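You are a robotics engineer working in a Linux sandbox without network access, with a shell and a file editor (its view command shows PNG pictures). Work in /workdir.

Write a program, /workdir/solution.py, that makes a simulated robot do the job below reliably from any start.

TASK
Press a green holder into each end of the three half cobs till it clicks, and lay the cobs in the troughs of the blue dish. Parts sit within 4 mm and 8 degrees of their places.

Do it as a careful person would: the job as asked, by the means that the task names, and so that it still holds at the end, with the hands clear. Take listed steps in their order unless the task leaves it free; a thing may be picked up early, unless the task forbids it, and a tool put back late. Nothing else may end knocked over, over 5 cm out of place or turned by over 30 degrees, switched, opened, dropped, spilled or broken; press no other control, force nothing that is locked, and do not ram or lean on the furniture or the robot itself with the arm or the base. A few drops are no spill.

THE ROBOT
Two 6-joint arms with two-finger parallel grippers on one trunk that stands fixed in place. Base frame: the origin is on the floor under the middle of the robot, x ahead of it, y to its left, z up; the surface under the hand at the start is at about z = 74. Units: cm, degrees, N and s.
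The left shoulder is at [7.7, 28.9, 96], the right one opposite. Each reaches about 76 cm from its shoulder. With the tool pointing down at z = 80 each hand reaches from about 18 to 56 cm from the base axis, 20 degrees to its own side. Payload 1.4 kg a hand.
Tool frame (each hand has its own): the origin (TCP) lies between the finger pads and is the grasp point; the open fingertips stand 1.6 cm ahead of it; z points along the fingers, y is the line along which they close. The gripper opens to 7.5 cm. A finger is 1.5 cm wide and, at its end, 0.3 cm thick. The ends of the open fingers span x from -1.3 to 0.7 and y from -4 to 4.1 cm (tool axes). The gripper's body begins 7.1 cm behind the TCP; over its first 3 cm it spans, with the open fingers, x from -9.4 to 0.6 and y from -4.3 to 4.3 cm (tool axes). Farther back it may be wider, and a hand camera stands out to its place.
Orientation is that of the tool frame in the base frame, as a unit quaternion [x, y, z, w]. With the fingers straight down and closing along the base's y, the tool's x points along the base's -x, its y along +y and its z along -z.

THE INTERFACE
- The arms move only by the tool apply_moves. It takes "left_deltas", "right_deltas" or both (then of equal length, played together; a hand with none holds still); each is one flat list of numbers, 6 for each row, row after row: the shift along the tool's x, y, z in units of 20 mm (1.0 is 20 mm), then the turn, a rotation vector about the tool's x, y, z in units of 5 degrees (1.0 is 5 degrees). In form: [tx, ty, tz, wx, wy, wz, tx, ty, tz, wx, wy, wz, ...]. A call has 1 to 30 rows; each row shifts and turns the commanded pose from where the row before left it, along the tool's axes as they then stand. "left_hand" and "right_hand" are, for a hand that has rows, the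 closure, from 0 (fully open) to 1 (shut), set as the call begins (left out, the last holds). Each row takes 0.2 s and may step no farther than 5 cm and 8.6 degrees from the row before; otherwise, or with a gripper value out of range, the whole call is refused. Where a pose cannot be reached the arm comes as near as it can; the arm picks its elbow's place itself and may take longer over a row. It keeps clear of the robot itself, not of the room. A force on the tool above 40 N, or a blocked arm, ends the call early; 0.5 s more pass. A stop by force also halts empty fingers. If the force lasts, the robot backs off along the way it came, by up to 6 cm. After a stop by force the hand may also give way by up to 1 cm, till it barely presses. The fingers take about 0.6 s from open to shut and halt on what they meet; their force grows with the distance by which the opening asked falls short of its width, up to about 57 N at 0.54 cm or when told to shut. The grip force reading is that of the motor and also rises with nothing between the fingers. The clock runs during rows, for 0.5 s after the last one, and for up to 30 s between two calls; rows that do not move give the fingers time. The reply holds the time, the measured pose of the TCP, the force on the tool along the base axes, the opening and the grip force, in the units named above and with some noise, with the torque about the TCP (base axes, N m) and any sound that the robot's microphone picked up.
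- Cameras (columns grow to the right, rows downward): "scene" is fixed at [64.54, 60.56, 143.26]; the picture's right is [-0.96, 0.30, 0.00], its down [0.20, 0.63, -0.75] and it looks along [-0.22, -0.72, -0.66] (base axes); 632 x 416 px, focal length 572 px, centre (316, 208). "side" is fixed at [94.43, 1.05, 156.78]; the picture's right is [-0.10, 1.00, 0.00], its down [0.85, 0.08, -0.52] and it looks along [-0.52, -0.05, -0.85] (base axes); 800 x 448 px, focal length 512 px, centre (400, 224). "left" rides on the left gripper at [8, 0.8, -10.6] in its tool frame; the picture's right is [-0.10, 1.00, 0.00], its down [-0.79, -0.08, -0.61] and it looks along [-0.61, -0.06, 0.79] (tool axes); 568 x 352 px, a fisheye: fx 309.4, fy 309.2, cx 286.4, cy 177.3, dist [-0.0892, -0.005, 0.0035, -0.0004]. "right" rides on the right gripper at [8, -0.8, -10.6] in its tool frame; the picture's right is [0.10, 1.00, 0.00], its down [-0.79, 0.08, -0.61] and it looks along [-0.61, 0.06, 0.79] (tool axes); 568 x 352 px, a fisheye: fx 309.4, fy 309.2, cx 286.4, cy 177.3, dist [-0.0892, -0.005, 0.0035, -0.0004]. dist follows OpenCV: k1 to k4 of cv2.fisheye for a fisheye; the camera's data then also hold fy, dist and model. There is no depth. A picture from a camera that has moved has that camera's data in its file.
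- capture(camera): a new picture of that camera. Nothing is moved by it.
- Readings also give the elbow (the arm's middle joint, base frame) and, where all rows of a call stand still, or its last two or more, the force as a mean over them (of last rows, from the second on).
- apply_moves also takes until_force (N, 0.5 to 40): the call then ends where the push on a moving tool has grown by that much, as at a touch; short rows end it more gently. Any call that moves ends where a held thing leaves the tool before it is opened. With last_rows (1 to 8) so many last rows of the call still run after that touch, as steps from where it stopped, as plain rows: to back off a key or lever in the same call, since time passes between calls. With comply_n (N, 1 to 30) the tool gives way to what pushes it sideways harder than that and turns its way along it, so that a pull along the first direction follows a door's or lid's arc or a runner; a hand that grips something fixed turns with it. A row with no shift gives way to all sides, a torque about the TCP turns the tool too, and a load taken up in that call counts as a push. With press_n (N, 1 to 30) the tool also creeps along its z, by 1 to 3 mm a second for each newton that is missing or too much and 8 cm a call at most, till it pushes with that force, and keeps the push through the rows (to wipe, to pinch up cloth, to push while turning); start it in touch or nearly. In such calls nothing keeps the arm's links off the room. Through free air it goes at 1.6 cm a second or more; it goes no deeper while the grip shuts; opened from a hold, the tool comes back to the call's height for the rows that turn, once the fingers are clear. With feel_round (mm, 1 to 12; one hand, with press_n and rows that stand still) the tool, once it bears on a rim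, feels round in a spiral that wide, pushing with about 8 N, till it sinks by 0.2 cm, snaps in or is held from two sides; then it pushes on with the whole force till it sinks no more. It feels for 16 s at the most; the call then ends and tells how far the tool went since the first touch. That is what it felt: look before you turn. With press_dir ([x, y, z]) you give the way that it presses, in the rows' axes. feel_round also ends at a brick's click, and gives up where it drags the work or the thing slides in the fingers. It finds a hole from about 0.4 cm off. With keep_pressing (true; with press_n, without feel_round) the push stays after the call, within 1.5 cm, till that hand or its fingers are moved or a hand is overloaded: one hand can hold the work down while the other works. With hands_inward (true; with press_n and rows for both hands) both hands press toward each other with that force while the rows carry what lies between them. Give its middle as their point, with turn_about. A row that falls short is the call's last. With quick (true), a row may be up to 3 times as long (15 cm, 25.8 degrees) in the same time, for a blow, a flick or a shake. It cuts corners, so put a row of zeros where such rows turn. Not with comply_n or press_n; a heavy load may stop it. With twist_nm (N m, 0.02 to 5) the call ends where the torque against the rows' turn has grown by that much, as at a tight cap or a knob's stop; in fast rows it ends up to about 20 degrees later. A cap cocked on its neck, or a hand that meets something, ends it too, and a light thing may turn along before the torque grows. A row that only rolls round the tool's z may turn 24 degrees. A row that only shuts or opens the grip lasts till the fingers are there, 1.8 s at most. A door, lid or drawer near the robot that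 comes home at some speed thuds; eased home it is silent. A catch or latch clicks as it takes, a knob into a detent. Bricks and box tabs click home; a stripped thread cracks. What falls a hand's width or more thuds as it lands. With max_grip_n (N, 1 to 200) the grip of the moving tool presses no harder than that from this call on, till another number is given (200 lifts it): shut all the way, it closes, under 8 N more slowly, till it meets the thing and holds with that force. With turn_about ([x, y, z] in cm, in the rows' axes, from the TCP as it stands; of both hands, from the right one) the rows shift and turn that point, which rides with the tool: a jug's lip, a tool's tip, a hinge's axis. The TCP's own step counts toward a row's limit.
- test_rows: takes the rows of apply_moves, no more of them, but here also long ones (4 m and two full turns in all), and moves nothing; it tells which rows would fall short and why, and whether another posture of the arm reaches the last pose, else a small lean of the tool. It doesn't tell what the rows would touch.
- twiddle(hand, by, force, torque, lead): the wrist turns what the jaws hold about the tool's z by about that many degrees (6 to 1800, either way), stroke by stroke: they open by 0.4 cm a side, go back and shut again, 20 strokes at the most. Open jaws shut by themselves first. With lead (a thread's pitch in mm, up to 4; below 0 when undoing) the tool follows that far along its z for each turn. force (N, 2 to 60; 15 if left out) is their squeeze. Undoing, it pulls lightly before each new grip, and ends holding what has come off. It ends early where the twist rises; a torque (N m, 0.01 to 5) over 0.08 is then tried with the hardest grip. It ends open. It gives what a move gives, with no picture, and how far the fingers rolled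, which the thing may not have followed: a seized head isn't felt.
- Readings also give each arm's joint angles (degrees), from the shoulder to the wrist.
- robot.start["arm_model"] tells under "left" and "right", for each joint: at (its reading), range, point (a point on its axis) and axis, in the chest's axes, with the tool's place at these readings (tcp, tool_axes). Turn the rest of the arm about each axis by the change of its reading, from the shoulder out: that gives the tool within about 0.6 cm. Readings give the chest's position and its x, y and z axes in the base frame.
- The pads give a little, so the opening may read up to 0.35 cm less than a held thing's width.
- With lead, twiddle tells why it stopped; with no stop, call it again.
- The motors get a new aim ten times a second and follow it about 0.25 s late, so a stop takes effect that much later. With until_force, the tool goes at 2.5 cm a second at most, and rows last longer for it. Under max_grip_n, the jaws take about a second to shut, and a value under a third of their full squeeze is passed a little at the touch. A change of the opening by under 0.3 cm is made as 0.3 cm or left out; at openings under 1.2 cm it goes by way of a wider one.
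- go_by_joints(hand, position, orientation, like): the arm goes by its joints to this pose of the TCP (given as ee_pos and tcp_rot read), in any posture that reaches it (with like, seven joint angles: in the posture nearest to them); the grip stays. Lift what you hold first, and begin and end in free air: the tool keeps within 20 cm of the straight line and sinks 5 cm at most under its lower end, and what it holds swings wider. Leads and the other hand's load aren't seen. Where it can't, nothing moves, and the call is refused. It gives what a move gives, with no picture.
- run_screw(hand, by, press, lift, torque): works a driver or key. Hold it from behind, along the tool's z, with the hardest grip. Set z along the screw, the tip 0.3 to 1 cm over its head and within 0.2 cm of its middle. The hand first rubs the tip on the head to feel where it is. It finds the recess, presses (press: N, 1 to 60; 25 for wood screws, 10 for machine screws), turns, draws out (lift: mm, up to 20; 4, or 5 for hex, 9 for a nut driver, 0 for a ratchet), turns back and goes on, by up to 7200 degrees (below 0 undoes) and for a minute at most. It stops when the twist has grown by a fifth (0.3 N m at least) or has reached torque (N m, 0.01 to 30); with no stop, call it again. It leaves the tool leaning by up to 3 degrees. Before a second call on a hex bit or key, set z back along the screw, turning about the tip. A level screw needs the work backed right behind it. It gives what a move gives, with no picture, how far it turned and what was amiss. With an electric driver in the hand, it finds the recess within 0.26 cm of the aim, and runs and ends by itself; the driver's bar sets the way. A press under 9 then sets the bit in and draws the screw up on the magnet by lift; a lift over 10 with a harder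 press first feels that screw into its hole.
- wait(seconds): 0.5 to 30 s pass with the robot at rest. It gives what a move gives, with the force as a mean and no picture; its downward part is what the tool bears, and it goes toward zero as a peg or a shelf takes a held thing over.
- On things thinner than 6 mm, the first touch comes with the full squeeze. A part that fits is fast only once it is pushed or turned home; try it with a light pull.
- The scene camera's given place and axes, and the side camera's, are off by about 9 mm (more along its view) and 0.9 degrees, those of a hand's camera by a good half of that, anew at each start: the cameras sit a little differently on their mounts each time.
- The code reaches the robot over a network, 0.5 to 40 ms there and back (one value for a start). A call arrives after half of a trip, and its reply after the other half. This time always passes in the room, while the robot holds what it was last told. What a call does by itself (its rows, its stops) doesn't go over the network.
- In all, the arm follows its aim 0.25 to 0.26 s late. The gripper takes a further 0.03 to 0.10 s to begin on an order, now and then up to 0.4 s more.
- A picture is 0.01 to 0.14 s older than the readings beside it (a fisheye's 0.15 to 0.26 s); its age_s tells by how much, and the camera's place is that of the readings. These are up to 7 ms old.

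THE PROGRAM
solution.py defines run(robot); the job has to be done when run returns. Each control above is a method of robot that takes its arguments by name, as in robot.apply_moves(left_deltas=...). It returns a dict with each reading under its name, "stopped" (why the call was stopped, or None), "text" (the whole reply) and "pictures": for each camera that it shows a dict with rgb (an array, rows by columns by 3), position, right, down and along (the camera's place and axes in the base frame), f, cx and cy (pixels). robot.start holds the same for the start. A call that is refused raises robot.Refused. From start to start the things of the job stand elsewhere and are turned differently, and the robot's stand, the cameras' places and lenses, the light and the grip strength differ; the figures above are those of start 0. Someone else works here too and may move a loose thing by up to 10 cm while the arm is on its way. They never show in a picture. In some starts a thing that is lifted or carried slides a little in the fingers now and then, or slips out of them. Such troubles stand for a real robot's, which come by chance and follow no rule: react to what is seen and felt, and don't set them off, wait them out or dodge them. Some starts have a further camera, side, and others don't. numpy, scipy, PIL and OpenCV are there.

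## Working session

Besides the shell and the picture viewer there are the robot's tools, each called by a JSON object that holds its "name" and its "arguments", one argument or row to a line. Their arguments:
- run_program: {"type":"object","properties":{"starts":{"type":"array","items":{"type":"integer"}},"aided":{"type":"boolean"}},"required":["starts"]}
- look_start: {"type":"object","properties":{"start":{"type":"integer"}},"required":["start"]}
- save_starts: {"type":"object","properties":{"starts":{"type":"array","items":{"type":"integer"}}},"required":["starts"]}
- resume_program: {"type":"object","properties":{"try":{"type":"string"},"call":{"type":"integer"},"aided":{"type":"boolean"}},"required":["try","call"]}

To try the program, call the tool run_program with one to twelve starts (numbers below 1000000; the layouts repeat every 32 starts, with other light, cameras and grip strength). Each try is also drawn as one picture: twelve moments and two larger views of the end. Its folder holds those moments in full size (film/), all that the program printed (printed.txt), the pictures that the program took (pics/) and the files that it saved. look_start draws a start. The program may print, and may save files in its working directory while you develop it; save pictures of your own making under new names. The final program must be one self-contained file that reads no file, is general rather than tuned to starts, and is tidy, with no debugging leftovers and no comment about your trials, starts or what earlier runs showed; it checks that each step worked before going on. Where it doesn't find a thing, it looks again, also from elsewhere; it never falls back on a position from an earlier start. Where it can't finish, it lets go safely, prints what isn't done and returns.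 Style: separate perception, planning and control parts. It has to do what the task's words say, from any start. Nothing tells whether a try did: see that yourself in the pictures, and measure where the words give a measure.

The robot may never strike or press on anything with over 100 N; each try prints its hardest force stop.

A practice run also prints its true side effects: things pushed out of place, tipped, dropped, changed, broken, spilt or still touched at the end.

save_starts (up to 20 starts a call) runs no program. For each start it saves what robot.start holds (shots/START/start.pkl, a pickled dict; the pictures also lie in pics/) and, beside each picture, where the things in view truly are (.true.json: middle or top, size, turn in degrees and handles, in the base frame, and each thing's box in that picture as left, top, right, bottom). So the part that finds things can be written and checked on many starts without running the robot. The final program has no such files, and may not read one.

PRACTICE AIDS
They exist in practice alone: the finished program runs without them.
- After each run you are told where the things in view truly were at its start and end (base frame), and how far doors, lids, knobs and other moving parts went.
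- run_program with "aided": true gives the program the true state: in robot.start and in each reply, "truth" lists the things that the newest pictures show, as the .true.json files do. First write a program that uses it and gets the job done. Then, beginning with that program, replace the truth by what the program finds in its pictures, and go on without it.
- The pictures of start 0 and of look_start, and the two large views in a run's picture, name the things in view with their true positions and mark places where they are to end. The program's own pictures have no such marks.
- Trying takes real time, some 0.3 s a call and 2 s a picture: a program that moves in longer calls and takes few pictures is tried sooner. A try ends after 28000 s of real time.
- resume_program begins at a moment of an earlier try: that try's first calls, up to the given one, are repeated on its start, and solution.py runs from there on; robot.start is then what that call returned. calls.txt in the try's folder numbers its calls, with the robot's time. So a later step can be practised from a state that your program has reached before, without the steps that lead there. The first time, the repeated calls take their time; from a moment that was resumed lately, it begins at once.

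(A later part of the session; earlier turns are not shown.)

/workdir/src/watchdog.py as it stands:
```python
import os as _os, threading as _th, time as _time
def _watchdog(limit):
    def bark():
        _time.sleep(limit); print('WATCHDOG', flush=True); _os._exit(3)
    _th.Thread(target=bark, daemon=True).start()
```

```bash
cd /workdir && wc -l parts/*.py && cat parts/p3_plan.py
```

```text
   368 parts/p1_model.py
   791 parts/p2_see.py
   538 parts/p3_plan.py
   723 parts/p4_act.py
  2420 total
# ======================================================================================
# Planning: grips, places, meetings of the hands and the ways between them
# ======================================================================================

HOVER = 5.0             # height above a grip or a place from which the hand comes straight down
STANDOFF = 6.0          # how far out of its seat a holder starts, and the open hand ends
ROOMY = 1.2             # gap kept on the way,
ARMS_APART = 3.3        # and the wider one from the other arm
SIDE_BY_SIDE = 22.0     # between the middles of the two arms, seen from above
JOINT_LEVERS = np.array([45, 45, 35, 22, 18, 12])
PRESS_FORCE = 27.0
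SERVO_LAG_LIMIT = .46   # a joint that lags its aim by much more counts as blocked
VIEW_ABOVE_FINGERS = 12 * DEG
LOOK_FLOOR = TABLE + 9
CROSSED_ROLLS = np.radians([90, -90])   # of the holder against the cob; these keep the two hands best apart
ANY_ROLL = np.radians([45, 90, 135, -45, -90, -135])
RAKE_HOVER = 3.0
RAKE_CONTACTS = np.array([(-.75, .6, -.5), (-.4, .5, .2), (-.1, .4, .85), (.1, .3, 1.4)])     # on a shut finger's back


class Grips:
    """Ways to grip a lying thing: tool poses in its frame, with the opening to come in with.

    A row holds: the side of the tool (along its x) to which the thing's +x points, how far the
    fingers slant toward that +x, where along the axis they grip, how far the hand leans round
    the axis, a half turn of the thing or none, the opening, and a penalty.  The fingers end
    at a depth below the axis, and are told to shut as far as 'shut'.
    """

    def __init__(self, rows, depth, shut=0.0):
        self.rows, self.depth, self.shut = rows, depth, shut
        side, self.slant, self.along, lean, turned, self.opening, penalty = rows.T
        self.penalty = penalty - penalty.min(initial=np.inf)
        slant, lean = self.slant * DEG, lean * DEG
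        down_x, down_z = -side * np.sin(slant), np.cos(slant)
        deep = depth - np.abs(np.sin(lean)) * self.opening / 2
        back = (deep - .485 * np.abs(down_x)) / (.5 * down_x + down_z)
        self.tools = (rot(Z, turned * np.pi) @ shift(self.along) @ rot(X, lean) @ rot(Y, -slant)
                      @ rot(Z, np.pi * (side > 0)) @ rot(Y, np.pi) @ shift(back / 2 - TIP[X], 0, back - TIP[Z]))

    def only(self, mask):
        return Grips(self.rows[mask], self.depth, self.shut)


def grip_rows(side, slants, best, alongs, leans, turns, openings):
    rows = grid([side], slants, alongs, leans, turns, openings)
    penalty = (abs(rows[:, 1] - best) / 25 + abs(rows[:, 2] - alongs[0]) + abs(rows[:, 3]) / 10
               + (openings[0] - rows[:, 5]) / 2)
    return np.c_[rows, penalty]


# For pressing, the pin points away from the hand's camera, which then sees the hole just beyond it.
PRESS_GRIPS = Grips(grip_rows(-1, (13, 20, 27, 34, 40), 23, (-.3,), (0,), (0,), (4, 2.9)), .65)
COB_GRIPS = Grips(grip_rows(-1, (0, 8, 15, 22, 30), 12, (0,), (0,), (0, 1), (6.6, 5.6)), 1.1)
LAYING_GRIPS = Grips(grip_rows(-1, (0, 8, 15, 22, 30, 36, 42), 12, (0, -1.2, -2.4, -3.5), (0, -10, 10), (0, 1),
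                               (6.6, 5.6)), 1.1)
LAYING_ROLLS = rot(X, np.radians([0, -6, 6]))
# A holder is carried with a mild squeeze: a hard one could shoot it out of leaning fingers.
CARRY_GRIPS = {
    HOLDER: Grips(np.concatenate([grip_rows(side, (-42, -35, -25, -12, 0, 12, 25, 35, 42), 0, (0, -.9, .9),
                                            (0, -12, 12, -22, 22), (0,), (3.6, 2.7)) for side in (-1, 1)]), .65, 1.45),
    COB: Grips(np.concatenate([grip_rows(-1, (-30, -15, 0, 15, 30, 40), 10, (0, -2, 2), leans, (0, 1), widths)
                               for leans, widths in (((0, -12, 12), (6.6, 5.6)), ((-23, 23, -33, 33), (5.5,)))]), 1.9)}


@dataclass
class Grip:
    tool: np.ndarray
    opening: float
    shut: float
    slant: float
    score: float


@dataclass
class Rake:
    """A stroke of the shut fingers, laid over the far edge of a holder."""
    arm: Arm
    tool: np.ndarray
    pull: np.ndarray
    lane: list      # the bodies that hand and holder sweep


@dataclass
class Meeting:
    """Where the cob is held for a press, and the seat of the holder in the cob's frame."""
    cob: np.ndarray
    seat: np.ndarray


class Planner:
    def __init__(self, scene):
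        self.scene = scene
        self.random = np.random.default_rng(0)
        self.looks = {arm: [rest(arm)] for arm in scene.arms}
        self.lanes = []     # bodies that things are not to be put into: the lanes kept for raking,
        self.shunned = []   # and places where putting something down has failed

    # ---- what is free

    def obstacles(self, ignore=()):
        lying = [thing for thing in self.scene.things if thing.arm is None and thing not in ignore]
        return TORSO + self.scene.fixtures + [body for thing in lying for body in thing.bodies()]

    def laid_cobs(self):
        """The bodies that will stand in the dish when the job is done, with some play along the troughs."""
        parts = [(COB, np.eye(4))] + [(HOLDER, mouth(end) @ SEATED @ shift(-.5)) for end in (-1, 1)]
        return [(solid, trough @ local) for trough in self.scene.troughs()
                for kind, local in parts for solid in kind.solids]

    def reach_of(self, arm, joints=None, opening=None, loaded=True):
        """The bodies of an arm and of what it carries."""
        bodies = arm.bodies(joints, opening)
        if loaded and arm.load:
            bodies += arm.load.bodies(arm.tool(joints) @ arm.load.pose.value)
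        return bodies

    def gaps(self, balls, obstacles):
        """Least gap from the obstacles, the table, what may lie beside the parts and the room beyond."""
        height = balls[..., Z] - balls[..., 3] - TABLE
        beside = np.maximum(height - 3, 3.5 - self.scene.outside(balls, self.scene.patch))
        room = -self.scene.outside(balls, self.scene.fence) - balls[..., 3]
        return np.minimum(np.minimum(np.minimum(height, beside), room).min(-1), clearance(balls, obstacles))

    def rate(self, arm, tools, openings, obstacles, lift=HOVER, leeway=False):
        """Score for coming straight down to each tool pose; -inf where that cannot be done."""
        joints = arm.solve(shift(z=np.array([0, lift / 2, lift]))[:, None] @ tools)
        slack = arm.slack(joints).min(0)
        score = np.full(len(tools), -np.inf)
        able = np.flatnonzero(slack > (0 if leeway else 3 * DEG))
        if able.size:
            gap = self.gaps(balls_of(arm.bodies(joints[:, able], openings[able])), obstacles).min(0) + .1 * leeway
            score[able] = np.where(gap > .08, np.minimum(slack[able] / DEG, 18) / 9 + 4 * np.minimum(gap, .3), -np.inf)
        return score

    # ---- grips and places

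    def grips(self, arm, thing, grips, place=None, more_obstacles=()):
        """The grips by which the arm can take a thing, or leave it at a place, best first."""
        place = thing.place() if place is None else place
        obstacles = [*self.obstacles([thing]), *more_obstacles]
        if thing.kind is HOLDER and is_covered(thing, place, obstacles):
            return []
        tools = upright(place) @ grips.tools
        score = self.rate(arm, tools, grips.opening, obstacles)
        able = np.isfinite(score)
        shut = np.full(able.sum(), 2 * thing.kind.half_size[Y])
        score[able] = np.minimum(score[able], self.rate(arm, tools[able], shut, obstacles))
        score -= grips.penalty
        return [Grip(grips.tools[k], grips.opening[k], grips.shut, grips.slant[k], score[k])
                for k in np.argsort(-score) if np.isfinite(score[k])]

    def laying_grips(self, arm, cob, grips, trough):
        """Those of the cob grips with which the arm can also lay the cob in the trough."""
        tools = (shift(z=.35) @ trough @ LAYING_ROLLS[:, None] @ grips.tools).reshape(-1, 4, 4)
        score = self.rate(arm, tools, np.full(len(tools), release_opening(cob)), self.obstacles([cob]))
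        either_way_round = np.isfinite(score).reshape(len(LAYING_ROLLS), -1, 2, 2).any((0, 2))
        return grips.only(either_way_round.repeat(2, 0).ravel())

    def laying_place(self, arm):
        """The pose in a free trough, far ones first, at which the arm can best leave its cob; or None."""
        places = [trough @ roll @ rot(Z, turn) @ arm.load.roll for trough in self.scene.free_troughs(arm.load)
                  for roll in LAYING_ROLLS for turn in (0, np.pi)]
        places = np.reshape(places, (-1, 4, 4))
        return self.best_place(arm, places, np.linalg.norm(places[:, :2, 3], axis=1) / 2 - 8 * abs(places[:, Z, Y]))

    def best_place(self, arm, places, bonus=0):
        """The place, of several, at which the arm can best leave what it holds."""
        if not len(places):
            return None
        tools = shift(z=.35) @ places @ inverse(arm.load.pose.value)
        score = self.rate(arm, tools, np.full(len(tools), release_opening(arm.load)), self.obstacles()) + bonus
        return places[np.argmax(score)] if np.isfinite(score.max()) else None

    def free_spots(self, thing):
        """Poses on the table among the parts at which a thing would lie free, and their gaps."""
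        spots = self.scene.patch_points(2.0)
        turns = np.arange(24) * 15 * DEG
        poses = (shift(*spots.T, TABLE + thing.kind.half_size[Z])[:, None] @ rot(Z, turns)).reshape(-1, 4, 4)
        balls = balls_of(thing.bodies(poses))
        gap = clearance(balls, self.obstacles([thing]) + self.laid_cobs() + self.lanes + self.shunned)
        free = (gap > 1.5) & (self.scene.outside(balls, self.scene.patch).max(-1) < -1)
        return poses[free], gap[free]

    def resting_place(self, arm):
        """A free spot near by at which the arm can leave its load: level if it can, or else on one end; or None."""
        thing = arm.load
        spots, gaps = self.free_spots(thing)
        spots = spots[np.argsort(np.linalg.norm(spots[:, :3, 3] - thing.place()[:3, 3], axis=1) - 6 * gaps)]
        for pitch, first in itertools.product(np.radians([0, -10, 10, -20, 20]), range(0, min(len(spots), 1800), 600)):
            tilt = shift(z=thing.kind.half_size[X] * abs(np.sin(pitch))) @ rot(Y, pitch)
            place = self.best_place(arm, spots[first:first + 600] @ tilt @ thing.roll)
            if place is not None:
                return place
        return None

    def staging(self, thing, giver, tools, taker, wanted):
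        """A free spot to which the giver, by one of its tool poses, can bring a thing for the taker.

        Returns the index of the tool pose and the spot, or None.
        """
        spots, gap = self.free_spots(thing)
        if not len(spots) or not len(tools) or not len(wanted.tools):
            return None
        ease = lambda arm, poses: np.minimum(arm.slack(arm.solve(spots[:, None] @ poses)) / DEG, 20) / 9
        wide = wanted.only(wanted.opening == wanted.opening.max())
        giving = ease(giver, tools) - .15 * np.arange(len(tools))
        distance = np.linalg.norm(spots[:, :2, 3] - thing.place()[:2, 3], axis=1)
        score = (ease(taker, wide.tools) - wide.penalty).max(1) + giving.max(1) + gap / 3 - distance / 40
        if wanted is PRESS_GRIPS:
            score -= self.cramps(taker, spots)
        opening = np.array([release_opening(thing)])
        for k in np.argsort(-score)[:240:3]:
            for j in np.argsort(-giving[k])[:3]:
                tool = shift(z=.15) @ spots[k] @ tools[j]
                if np.isfinite(self.rate(giver, tool[None], opening, self.obstacles([thing]))[0]):
                    taken = self.grips(taker, thing, wanted, spots[k])
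                    if taken and taken[0].score > 1:
                        return j, spots[k]
        return None

    def relay(self, thing, taker, wanted, givers):
        """(arm, grip, spot): a move of the thing after which the taker can grip it as wanted, or is nearer to that."""
        carry = LAYING_GRIPS if thing.kind is COB and self.scene.over_dish(thing.place()) else CARRY_GRIPS[thing.kind]
        options = [(arm, self.grips(arm, thing, carry)) for arm in givers]
        options = sorted([option for option in options if option[1]], key=lambda option: -option[1][0].score)
        for second_hand in (False, True):
            for giver, grips in options:
                grips = list({(grip.slant, grip.tool[0, 0] > 0): grip for grip in grips[::-1]}.values())
                grips.sort(key=lambda grip: -grip.score)
                tools = np.array([grip.tool for grip in grips[:8]])
                goal = (giver, carry.only(carry.penalty < .5)) if second_hand else (taker, wanted)
                found = None if second_hand and grips[0].score > 2 else self.staging(thing, giver, tools, *goal)
                if found:
                    return giver, grips[found[0]], found[1]
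        return None

    def ease_of_grip(self, holder, more_obstacles=()):
        """The score of the best grip by which any arm can pick a holder up."""
        return max((grip.score for arm in self.scene.arms
                    for grip in self.grips(arm, holder, CARRY_GRIPS[HOLDER], None, more_obstacles)), default=-np.inf)

    def beyond_grip(self):
        """The holders that no arm can pick up, at least once the dish is filled; nearest first."""
        far = [holder for holder in self.scene.loose(HOLDER) if np.isinf(self.ease_of_grip(holder, self.laid_cobs()))]
        return sorted(far, key=lambda holder: 10 * holder.failures
                      + min(np.linalg.norm((holder.place() - arm.root.value)[:3, 3]) for arm in self.scene.arms))

    def rake(self, holder, arms, ignore=()):
        """The best stroke that draws a holder nearer; None if there is none."""
        obstacles = self.obstacles([holder, *ignore])
        place = holder.place()
        best, best_score = None, -np.inf
        for arm, swerve in itertools.product(arms, (0, -15, 15, -30, 30, -45, 45)):
            way = (place - arm.root.value)[:2, 3]
            azimuth = np.arctan2(way[Y], way[X]) + swerve * DEG
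            tools, penalty = raking_tools(place, azimuth)
            score = self.rate(arm, tools, np.zeros(len(tools)), obstacles, RAKE_HOVER) - penalty
            lane = []
            for length in np.arange(0, 13, 2):
                pull = shift(*-length * rot(Z, azimuth)[:3, X])
                tools, score, penalty = (values[np.isfinite(score)] for values in (tools, score, penalty))
                balls = balls_of(holder.bodies(pull @ place))
                room = clearance(balls, obstacles)
                if not len(tools) or length and (room < .4 or self.scene.outside(balls, self.scene.patch).max() > 1):
                    break
                hands = balls_of(arm.bodies(arm.solve(pull @ tools), np.zeros(len(tools))))
                gap = clearance(hands, obstacles)
< truncated lines 275-285 >
...      for body in holder.bodies(pull @ place) + arm.bodies(arm.solve(pull @ tool), 0)]
        return Rake(arm, tool, lane[-1][:3, 3], swept)

    def blockers(self, holders):
        """Keeps lanes for raking the holders, and returns the things that lie in these or hang over the holders."""
        movable = self.scene.loose(HOLDER) + self.scene.loose(COB)
        rakes = [self.rake(holder, self.scene.arms, movable) for holder in holders]
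        self.lanes = [body for rake in rakes if rake for body in rake.lane]
        needed = self.lanes + [body for holder in holders for body in holder.bodies(shift(z=2) @ holder.place())]
        return [thing for thing in movable if thing not in holders and clearance(balls_of(thing.bodies()), needed) < 1]

    # ---- the order of the work

    def cramps(self, arm, places):
        """Whether reaching for holders at these places leaves the other hand no room to wait over the table."""
        shoulder, other = (each.root.value[:2, 3] for each in (arm, self.scene.other(arm)))
        spots = self.scene.patch_points(4.0)
        waiting = np.linspace(other, spots[np.linalg.norm(spots - other, axis=1) < 56], 6)[3:]
        reaching = np.linspace(shoulder, places[..., None, :2, 3], 6)[3:]
        apart = np.min([np.linalg.norm(first - second, axis=-1) for first in reaching for second in waiting], 0)
        return apart.max(-1, initial=0) < SIDE_BY_SIDE

    def ready_holders(self, arm):
        """(holder, grip) pairs that the arm can take for pressing, best first: easy ones, and those near the dish."""
        dish = inverse(self.scene.dish.place())
        pairs = [(holder, self.grips(arm, holder, PRESS_GRIPS)) for holder in self.scene.loose(HOLDER)]
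        pairs = [(holder, grips[holder.failures % len(grips)]) for holder, grips in pairs if grips]
        return sorted(pairs, key=lambda pair: abs((dish @ pair[0].place())[X, 3]) / 8 - pair[1].score
                      + 2 * pair[0].failures + 3 * self.cramps(arm, pair[0].place()))

    def jobs(self):
        """(arm, cob, grips) for the cobs that are not done, cheapest first.

        The grips suit a free trough where that can be had; if not, the cob is gripped anew once it has its holders.
        """
        scene = self.scene
        cobs = [cob for cob in scene.loose(COB) if not scene.is_done(cob)]
        ready = {scene.other(arm): len(self.ready_holders(arm)) + 2 * bool(arm.load) for arm in scene.arms}
        options = []
        for cob in cobs:
            family = LAYING_GRIPS if len(cob.holders) == 2 else COB_GRIPS
            ways = [(arm, family, 3) for arm in scene.arms if family is COB_GRIPS]
            for trough in scene.free_troughs(cob):
                usable = {arm: self.laying_grips(arm, cob, family, trough) for arm in scene.arms}
                usable = {arm: grips for arm, grips in usable.items() if len(grips.tools)}
                ways += [(arm, grips, .6 * len(usable) + abs(grips.along).min() / 4) for arm, grips in usable.items()]
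            for arm, grips, cost in ways:
                direct = self.grips(arm, cob, grips)
                cost += (max(0, 2 - len(cob.holders) - ready[arm]) - 2 * len(cob.holders)
                         + (-direct[0].score / 10 if direct else 1.5) + cob.failures / 2 + 2 * bool(arm.load))
                options.append((cost, arm, cob, grips))
        return [option[1:] for option in sorted(options, key=lambda option: option[0])]

    # ---- where the hands meet

    def meeting(self, cob_arm, pin_arm, ends, rolls=CROSSED_ROLLS):
        """Where the hands can bring holder and cob together and press hardest; (end, Meeting) or None."""
        cob, holder = cob_arm.load, pin_arm.load
        seats = [(end, mouth(end) @ SEATED @ rot(X, roll)) for end in ends for roll in rolls]
        spots = self.scene.patch_points(2.0)
        count = 12000
        obstacles = self.obstacles()
        found = []
        for end, seat in seats:
            places = shift(*spots[self.random.integers(len(spots), size=count)].T,
                           self.random.uniform(TABLE + 6, TABLE + 24, count))
            places[:, :3, :3] = Rotation.random(count, random_state=self.random).as_matrix()
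            for spread in (1, .5, 0):
                score, pairs = self.rate_meetings(cob_arm, pin_arm, places, seat, obstacles)
                order = np.argsort(-score)[:40]
                places, score, pairs = places[order], score[order], pairs[:, order]
                if spread:
                    steps = self.random.normal(size=(40 * 40, 6)) * spread * np.array([2.5] * 3 + [10 * DEG] * 3)
                    moved = shift(*steps[:, :3].T)
                    moved[:, :3, :3] = Rotation.from_rotvec(steps[:, 3:]).as_matrix()
                    places = np.r_[places, np.repeat(places, 40, 0) @ moved]
            found += [(value, end, Meeting(place, seat), pairs[:, k])
                      for k, (value, place) in enumerate(zip(score, places)) if np.isfinite(value)]
        for _, end, meeting, (holding, seated, apart) in sorted(found, key=lambda entry: -entry[0]):
            way = np.linspace(seated, apart, 3)
            hand = balls_of(pin_arm.bodies(way, 3.5))
            if clearance(hand, cob_arm.bodies(holding)).min() > .9:
                return end, meeting
        return None

    def rate_meetings(self, cob_arm, pin_arm, places, seat, obstacles):
        """Scores of cob poses for a press, and the joints: cob arm, pin arm seated and pin arm apart."""
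        in_hand = inverse(pin_arm.load.pose.value)
        seats = places @ seat
        joints = np.array([cob_arm.solve(places @ inverse(cob_arm.load.pose.value)), pin_arm.solve(seats @ in_hand),
                           pin_arm.solve(seats @ shift(-STANDOFF) @ in_hand)])
        arms = (cob_arm, pin_arm, pin_arm)
        slack = np.min([arm.slack(angles) for arm, angles in zip(arms, joints)], 0)
        able = np.flatnonzero((slack > 5 * DEG) & (self.scene.outside(places[:, :3, 3], self.scene.patch) < -2))
        score = np.full(len(places), -np.inf)
        slack, lag, aims = slack[able], np.zeros(len(able)), joints[:2].copy()
        for arm, angles, push in ((cob_arm, aims[0], -PRESS_FORCE), (pin_arm, aims[1], PRESS_FORCE)):
            give = joint_torques(arm.frames(angles[able]), seats[able, :3, 3], push * seats[able, :3, X]) / STIFFNESS
            angles[able] += give * (1 + FLEX_SHARE)
            slack = np.minimum(slack, arm.slack(angles[able]) + 4 * DEG)
            lag = np.maximum(lag, np.abs(give).max(-1))
        travel = sum(self.distance(joints[k, able], arms[k].joints()) for k in (0, 2))
        overhang = sum(np.maximum(self.scene.outside(poses[able, :3, 3], self.scene.patch) + 4, 0)
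                       for poses in (places, seats @ shift(-STANDOFF)))
        score[able] = (np.minimum(slack / DEG, 20) / 8 - 25 * np.maximum(lag - SERVO_LAG_LIMIT, 0) - 2 * lag
                       - travel / 80 - (places[able, Z, 3] - TABLE) / 8 - overhang / 10)
        score[able[slack < 6 * DEG]] = -np.inf
        keep = np.argsort(-score)[:250]
        keep = keep[np.isfinite(score[keep])]
        balls = [balls_of(self.reach_of(arm, angles[keep])) for arm, angles in zip(arms, joints)]
        gap = np.min([self.gaps(some, obstacles) for some in balls], 0)
        thick = [some[:, :sum(len(solid.balls) for _, solid in cob_arm.links)] for some in balls[:2]]
        between = np.linalg.norm(thick[0][:, :, None, :3] - thick[1][:, None, :, :3], axis=-1)
        between = (between - thick[0][:, :, None, 3] - thick[1][:, None, :, 3]).min((1, 2), initial=FAR)
        aimed = [balls_of(arm.bodies(angles[keep] - arm.zero.value)) for arm, angles in zip(arms, aims)]
        gap = np.min([gap - .5, between, *(clearance(some, TORSO) for some in aimed)], 0)
        result = np.full(len(places), -np.inf)
        result[keep] = score[keep] + np.minimum(gap, 2.5) - 20 * (gap < 1)
        return np.where(result > -15, result, -np.inf), joints

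    # ---- looking

    def view(self, arm, target):
        """A posture from which the arm's camera sees a point, unlike those of its last looks; or None."""
        count = 4000
        azimuth, tilt, roll, distance = self.random.uniform((-np.pi, 5 * DEG, -np.pi, 24), (np.pi, 60 * DEG, np.pi, 58),
                                                            (count, 4)).T
        cameras = (shift(*target) @ rot(Z, azimuth) @ rot(Y, np.pi - tilt) @ rot(Z, roll) @ shift(z=-distance)
                   @ rot(X, -VIEW_ABOVE_FINGERS))
        joints = arm.solve(cameras @ inverse(self.scene.cameras[arm.name].value))
        novelty = np.linalg.norm(joints[:, None, 3:] - np.array(self.looks[arm][-8:])[:, 3:], axis=-1).min(1)
        score = 4 * np.minimum(novelty, .7) - distance / 8 - tilt - self.distance(joints, arm.joints()) / 40
        able = np.flatnonzero((arm.slack(joints) > 8 * DEG) & (abs(joints[:, 5]) < 80 * DEG))
        able = able[np.argsort(-score[able])[:300]]
        other = self.reach_of(self.scene.other(arm))
        balls = balls_of(self.reach_of(arm, joints[able]))
        roomy = ((self.gaps(balls, self.obstacles()) > 2.5) & (clearance(balls, other) > ARMS_APART)
                 & ((balls[..., Z] - balls[..., 3]).min(-1) > LOOK_FLOOR))
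        for k in able[roomy]:
            if not hidden(cameras[k, :3, 3], np.array([target]), other, 2).any():
                self.looks[arm].append(joints[k])
                return joints[k]
        return None

    # ---- ways

    @staticmethod
    def distance(first, second):
        return np.linalg.norm((first - second) * JOINT_LEVERS, axis=-1)

    def route(self, arm, goal):
        """Corners, in joint angles, of a free way to the goal; None if none is found."""
        start = arm.joints()
        obstacles, other = self.obstacles(), self.reach_of(self.scene.other(arm))

        def gaps(joints):
            balls = balls_of(self.reach_of(arm, joints))
            return np.minimum(self.gaps(balls, obstacles), clearance(balls, other) * ROOMY / ARMS_APART)

        ends = np.array([start, goal])
        end_gaps = gaps(ends)
        if end_gaps[1] < 0:
            return None

        def free(joints):
            allowed = (end_gaps - .15 + .08 * self.distance(joints[:, None], ends)).min(1)
            return gaps(joints) > np.minimum(ROOMY, allowed)

        def passable(first, second):
            return free(np.linspace(first, second, int(self.distance(first, second) / 1.2) + 2)).all()

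        if passable(start, goal):
            return ends
        lifted = arm.solve(shift(z=np.array([2, 5, 9]))[:, None] @ arm.tool(ends)).reshape(-1, 6)
        for spread in (8, 16, 30):
            along = np.clip(self.random.uniform(-.2, 1.2, (300, 1)), 0, 1)
            scatter = self.random.normal(size=(300, 6)) * self.random.uniform(.2, 1, (300, 1)) * spread / JOINT_LEVERS
            nodes = np.r_[lifted, start + along * (goal - start) + scatter]
            nodes = np.r_[ends, nodes[(arm.slack(nodes) > 2 * DEG) & free(nodes)][:90]]
            cost = self.distance(nodes[:, None], nodes) ** 1.1
            proven = set()
            for _ in range(250):
                before = dijkstra(cost, indices=1, return_predecessors=True)[1]
                if before[0] < 0:
                    break
                way = [0]
                while way[-1] != 1:
                    way.append(before[way[-1]])
                for a, b in zip(way, way[1:]):
                    if (a, b) not in proven and not passable(nodes[a], nodes[b]):
                        cost[a, b] = cost[b, a] = 0
                        break
                    proven.add((a, b))
                else:
                    return nodes[way]
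        return None

    def waiting_places(self, arm, needed):
        """Postures, best first, in which the arm keeps well clear of the bodies that the other arm needs.

        An empty hand is rather drawn in; a load is kept low over the table and off its edge, in case it slips.
        """
        joints = np.array([rest(arm, swing) for swing in (0, 25, 50)])
        count = 2500 if arm.load else 300
        spots = self.scene.patch_points(1.0)
        spots = spots[self.random.integers(len(spots), size=count)]
        spots[::4] += self.random.uniform(0, 20, (len(spots[::4]), 1)) * unit(arm.root.value[:2, 3] - spots[::4])
        height, swerve, tilt, roll = self.random.uniform((6, -.6, 0, -1.7), (17, .6, 1, 1.7), (count, 4)).T
        way = spots - arm.root.value[:2, 3]
        tools = (shift(*spots.T, TABLE + height) @ rot(Z, np.arctan2(way[:, Y], way[:, X]) + swerve)
                 @ rot(Y, np.pi - tilt) @ rot(Z, roll))
        joints = np.r_[joints, arm.solve(tools)]
        if arm.load:
            cost = np.r_[[500] * 3, 5 * height + 8 * np.maximum(self.scene.outside(spots, self.scene.patch), -9)]
        else:
            cost = np.r_[[-20] * 3, np.zeros(count)]
        able = arm.slack(joints) > 5 * DEG
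        joints, cost = joints[able], cost[able]
        balls = balls_of(self.reach_of(arm, joints))
        gap = clearance(balls, needed)
        cost += self.distance(joints, arm.joints()) - 25 * gap
        free = (gap > min(ARMS_APART, gap.max() - .2)) & (self.gaps(balls, self.obstacles()) > ROOMY)
        return joints[[k for k in np.argsort(cost) if free[k]]]


def upright(place):
    """The pose of a lying thing, rolled about its axis till its y is level."""
    axis = place[:3, X]
    return shift(*place[:3, 3]) @ rot(Z, heading(place)) @ rot(Y, -np.arcsin(np.clip(axis[Z], -1, 1)))


def is_covered(thing, place, obstacles):
    """Whether a thing that is lifted from a place would catch under one of the obstacles."""
    gaps = clearance(balls_of(thing.bodies(shift(z=np.arange(4.0)) @ place)), obstacles)
    return gaps[1:].min() < min(gaps[0] - .1, .3)


def raking_tools(place, azimuth):
    """Tool poses, pointing along an azimuth, with a finger's back on the far top edge of a holder; and penalties."""
    out = rot(Z, azimuth)[:3, X]
    edge = min(np.array(HOLDER.half_size[:2]) / (abs(out @ upright(place)[:3, :2]) + 1e-6)) - .15
    tilt, roll, contact = grid(np.arange(30, 67, 4), (-105, -90, 90, 105), range(len(RAKE_CONTACTS) + 1)).T
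    turns = rot(Z, azimuth) @ rot(Y, np.pi - tilt * DEG) @ rot(Z, roll * DEG)
    points = RAKE_CONTACTS[np.minimum(contact, len(RAKE_CONTACTS) - 1).astype(int)]
    points[:, Y] *= -np.sign(turns[:, Z, Y])
    on_top = contact == len(RAKE_CONTACTS)
    touched = place[:3, 3] + np.where(on_top, .3, edge)[:, None] * out + (HOLDER.half_size[Z] - .1) * UP
    penalty = tilt / 20 + (abs(roll) - 90) / 25 + .2 * contact ** 2 + 3 * on_top
    return shift(*touched.T) @ turns @ shift(*-points.T), penalty


def release_opening(thing):
    return 2 * thing.kind.half_size[Y] + 1.1


def rest(arm, swing=0):
    """A posture drawn in, high up in front of the arm's own shoulder, or swung outward by some degrees."""
    return np.radians([swing * arm.side, -10, 108, 62, 0, 0])
```

```bash
cd /workdir && cat /tmp/t2.py; cat tools/build.sh; cat tools/quick.py
```

```text
import sys;sys.path.insert(0,'/workdir/tools')
from quick import *
import quick
def make(k,end):
    def b(n,jit=0):
        job=build(n,jit);sc=job.scene;r=np.random.default_rng(n*10+k*2+end+1);T=sc.troughs()
        C=sc.loose(COB);H=sc.loose(HOLDER)
        for c,j in zip(C[::-1],(k,(k+1)%3)):
            c.holders={e:mouth(e)@SEATED for e in(-1,1)};sc.put(c,T[j])
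        H.sort(key=lambda h:np.linalg.norm((h.place()-sc.arms[1].root.value)[:3,3]))
        for h in H[2:]: sc.things.remove(h)
        while True:
            P=T[k]@shift(end*r.uniform(8.5,11),r.uniform(-1.5,1.5))@rot(Z,r.uniform(0,6.3));h=H[1];sc.put(h,P)
            if clearance(balls_of(h.bodies()),sc.dish.bodies()+[b for t in (C[0],H[0]) for b in t.bodies()])>.1 and is_covered(h,h.place(),job.planner.obstacles([h])): break
        return job
    return b
for n in (26,13,5,20):
    for k in range(3):
        for end in(-1,1):
            quick.build=make(k,end);print(k,end,end=' ');trial(n)
#!/bin/bash
# build.sh [dev|final] [out]
cd /workdir; out=${2:-solution.py}
python3 - "$1" "$out" <<'P'
import sys
s='\n\n'.join(open(f'/workdir/parts/{p}.py').read() for p in('p1_model','p2_see','p3_plan','p4_act'))
if sys.argv[1] in('dev','noside'): s+='\n\nNO_SIDE = %s\n'%(sys.argv[1]=='noside')+open('/workdir/src/watchdog.py').read()+open('/workdir/src/dev.py').read()
open(sys.argv[2],'w').write(s)
P
"""Planning only: perfect perception and control.  quick.py N.. [-v] [-m (real meetings)] [-jK (jitter seed)]"""
import os
os.environ['OMP_NUM_THREADS']=os.environ['OPENBLAS_NUM_THREADS']='1'
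from lib import *
load(('p1_model','p2_see','p3_plan','p4_act'),globals());cv2.setNumThreads(1)
from truth import things as truth_things
KIND={'corn dish':DISH,'half corn cob':COB,'corn holder':HOLDER}
f=lambda t:'%s%s%s@%.0f'%(t.kind.name[0],len(t.holders) or '',t.place()[:2,3].round(1),heading(t.place())/DEG)
def build(n,jit=0):
    st=pickle.load(open(f'/workdir/shots/{n%32}/start.pkl','rb'));job=Job(type('R',(),dict(start=st))());sc=job.scene;tr=truth_things(n%32);r=job.r=np.random.default_rng(n+100*jit)
    J=shift(*r.normal(size=2)*.5) if jit else np.eye(4)
    for k in(DISH,COB,HOLDER):
        for t in tr:
            if KIND.get(t['name']) is k:
                T=J@shift(*t['centre'][:2],TABLE+k.half_size[2])@rot(Z,(t['yaw']+180*(k is HOLDER))*DEG);th=sc.lacks(k)[0];sc.missing.remove(th);sc.things.append(th);sc.put(th,T@shift(-1.1) if k is HOLDER else T)
    assert not sc.missing
    if jit:
        for a in sc.arms: a.zero.value=r.normal(size=6)*ZERO_SPREAD
    D=sc.dish.place()[:2,3];L=[t for t in tr if t['name']=='leaflet' and np.linalg.norm(t['centre'][:2]-D)<35]
    sc.map_patch();sc.wall_off(J@shift(*L[0]['centre'][:2],74)@rot(Z,L[0]['yaw']*DEG)@shift(y=-9.65) if L else sc.dish_ahead()@shift(y=13.5))
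    for a in sc.arms: a.readings=rest(a)-a.error(rest(a));job.driver.take_over(a,a.readings)
    job.surveyed=True;return job
def trial(n,jit=0,verbose=False,meet=False):
    import io,contextlib,traceback
    job=build(n,jit);sc,dr,r=job.scene,job.driver,job.r;log=[];t0=time.time()
    def play(corners,pace=0,**o):
        for a in corners:
            q=dr.goals[a]
            for _ in range(3): a.readings=q-a.error(a.readings)
            dr.aims[a]=a.readings
        for a in sc.arms:
            if a.name+'_hand' in o: a.opening=7.5*(1-o[a.name+'_hand'])
        return ''
    dr.play=play;job.check_lying=job.check_held=lambda *a:None;job.insert=lambda *a:True;dr.capture=sc.observe=lambda *a:None
    at=sc.attach
    def attach(t,a): a.opening=2*t.kind.half_size[1]-.08;at(t,a)
    sc.attach=attach
    def hunt():
        sc.things+=sc.missing;sc.missing=[]
    job.hunt=hunt
    drag=job.rake
    def d(h,*a):
        P=h.place()
        if not drag(h,*a): return False
        Q=h.place();s=r.uniform(.7,1.1);sc.put(h,shift(*(P+(Q-P)*s)[:3,3])@rot(Z,heading(P)+r.normal()*.2));log.append('dr')
        if verbose: print('rake',P[:2,3].round(1),f(h),'%.0fs'%(time.time()-t0))
        return True
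    job.rake=d
    for h in sc.loose(HOLDER): h.pin_votes=3
    if not meet:
        def press(c,p): e=1 if -1 in c.load.holders else -1;sc.join(c.load,e,mouth(e)@SEATED,p);p.opening=3.2
        job.press=press
    for name in('take','press','lay','set_aside','carry'):
        def wrap(fn,name):
            def g(*a,**k):
                log.append(name[:2]+''.join(x.name[0].upper() for x in a if isinstance(x,Arm))[:1]+''.join(x.kind.name[0] for x in a if isinstance(x,Thing)))
                if verbose: print(name,*[x.name if isinstance(x,Arm) else f(x) if isinstance(x,Thing) else 'slant%.0f sc%.1f'%(x.slant,x.score) if isinstance(x,Grip) else x[:2,3].round(1) if name=='carry' else '' for x in a],'%.0fs'%(time.time()-t0),flush=True)
                return fn(*a,**k)
            return g
        setattr(job,name,wrap(getattr(job,name),name))
    fo=dr.follow;W=[]
    def follow(a,c,o=None):
        if a.load:
            P=(a.tool(np.concatenate([np.linspace(p,q,8) for p,q in zip([a.joints(),*c],c)]))@a.load.pose.value)[:,:3,3];out=sc.outside(P,sc.patch).max()
            if out>3 or P[:,2].max()>94: W.append('%s%s:%s%.0f/%.0f'%(log[-1][:3],a.name[0],a.load.kind.name[0],out,P[:,2].max()-74))
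        return fo(a,c,o)
    dr.follow=follow
    buf=io.StringIO()
    try:
        with contextlib.redirect_stdout(sys.stdout if verbose else buf): job.run()
    except Exception: traceback.print_exc()
    good=sum(sc.is_done(c) for c in sc.loose(COB))==3;T=[l.replace('Trouble: ','') for l in buf.getvalue().split('\n') if l.startswith('Tr')]
    print(n,'OK' if good else 'FAIL','%.0fs'%(time.time()-t0),{k:sum(l.startswith(k) and l.endswith(e) for l in log) for k,e in(('dr',''),('ca',''),('se',''))},'cobs',*[l[2] for l in log if l[:2]=='ta' and l[-1]=='c'],{x:T.count(x) for x in T},*W,flush=True)
    if not good: print('    ',*map(f,sc.things),flush=True)
    return job
if __name__=='__main__':
    jit=[int(a[2:]) for a in sys.argv if a[:2]=='-j']
    for n in [int(a) for a in sys.argv[1:] if a.isdigit()]: trial(n,*jit[:1],verbose='-v' in sys.argv,meet='-m' in sys.argv)
```

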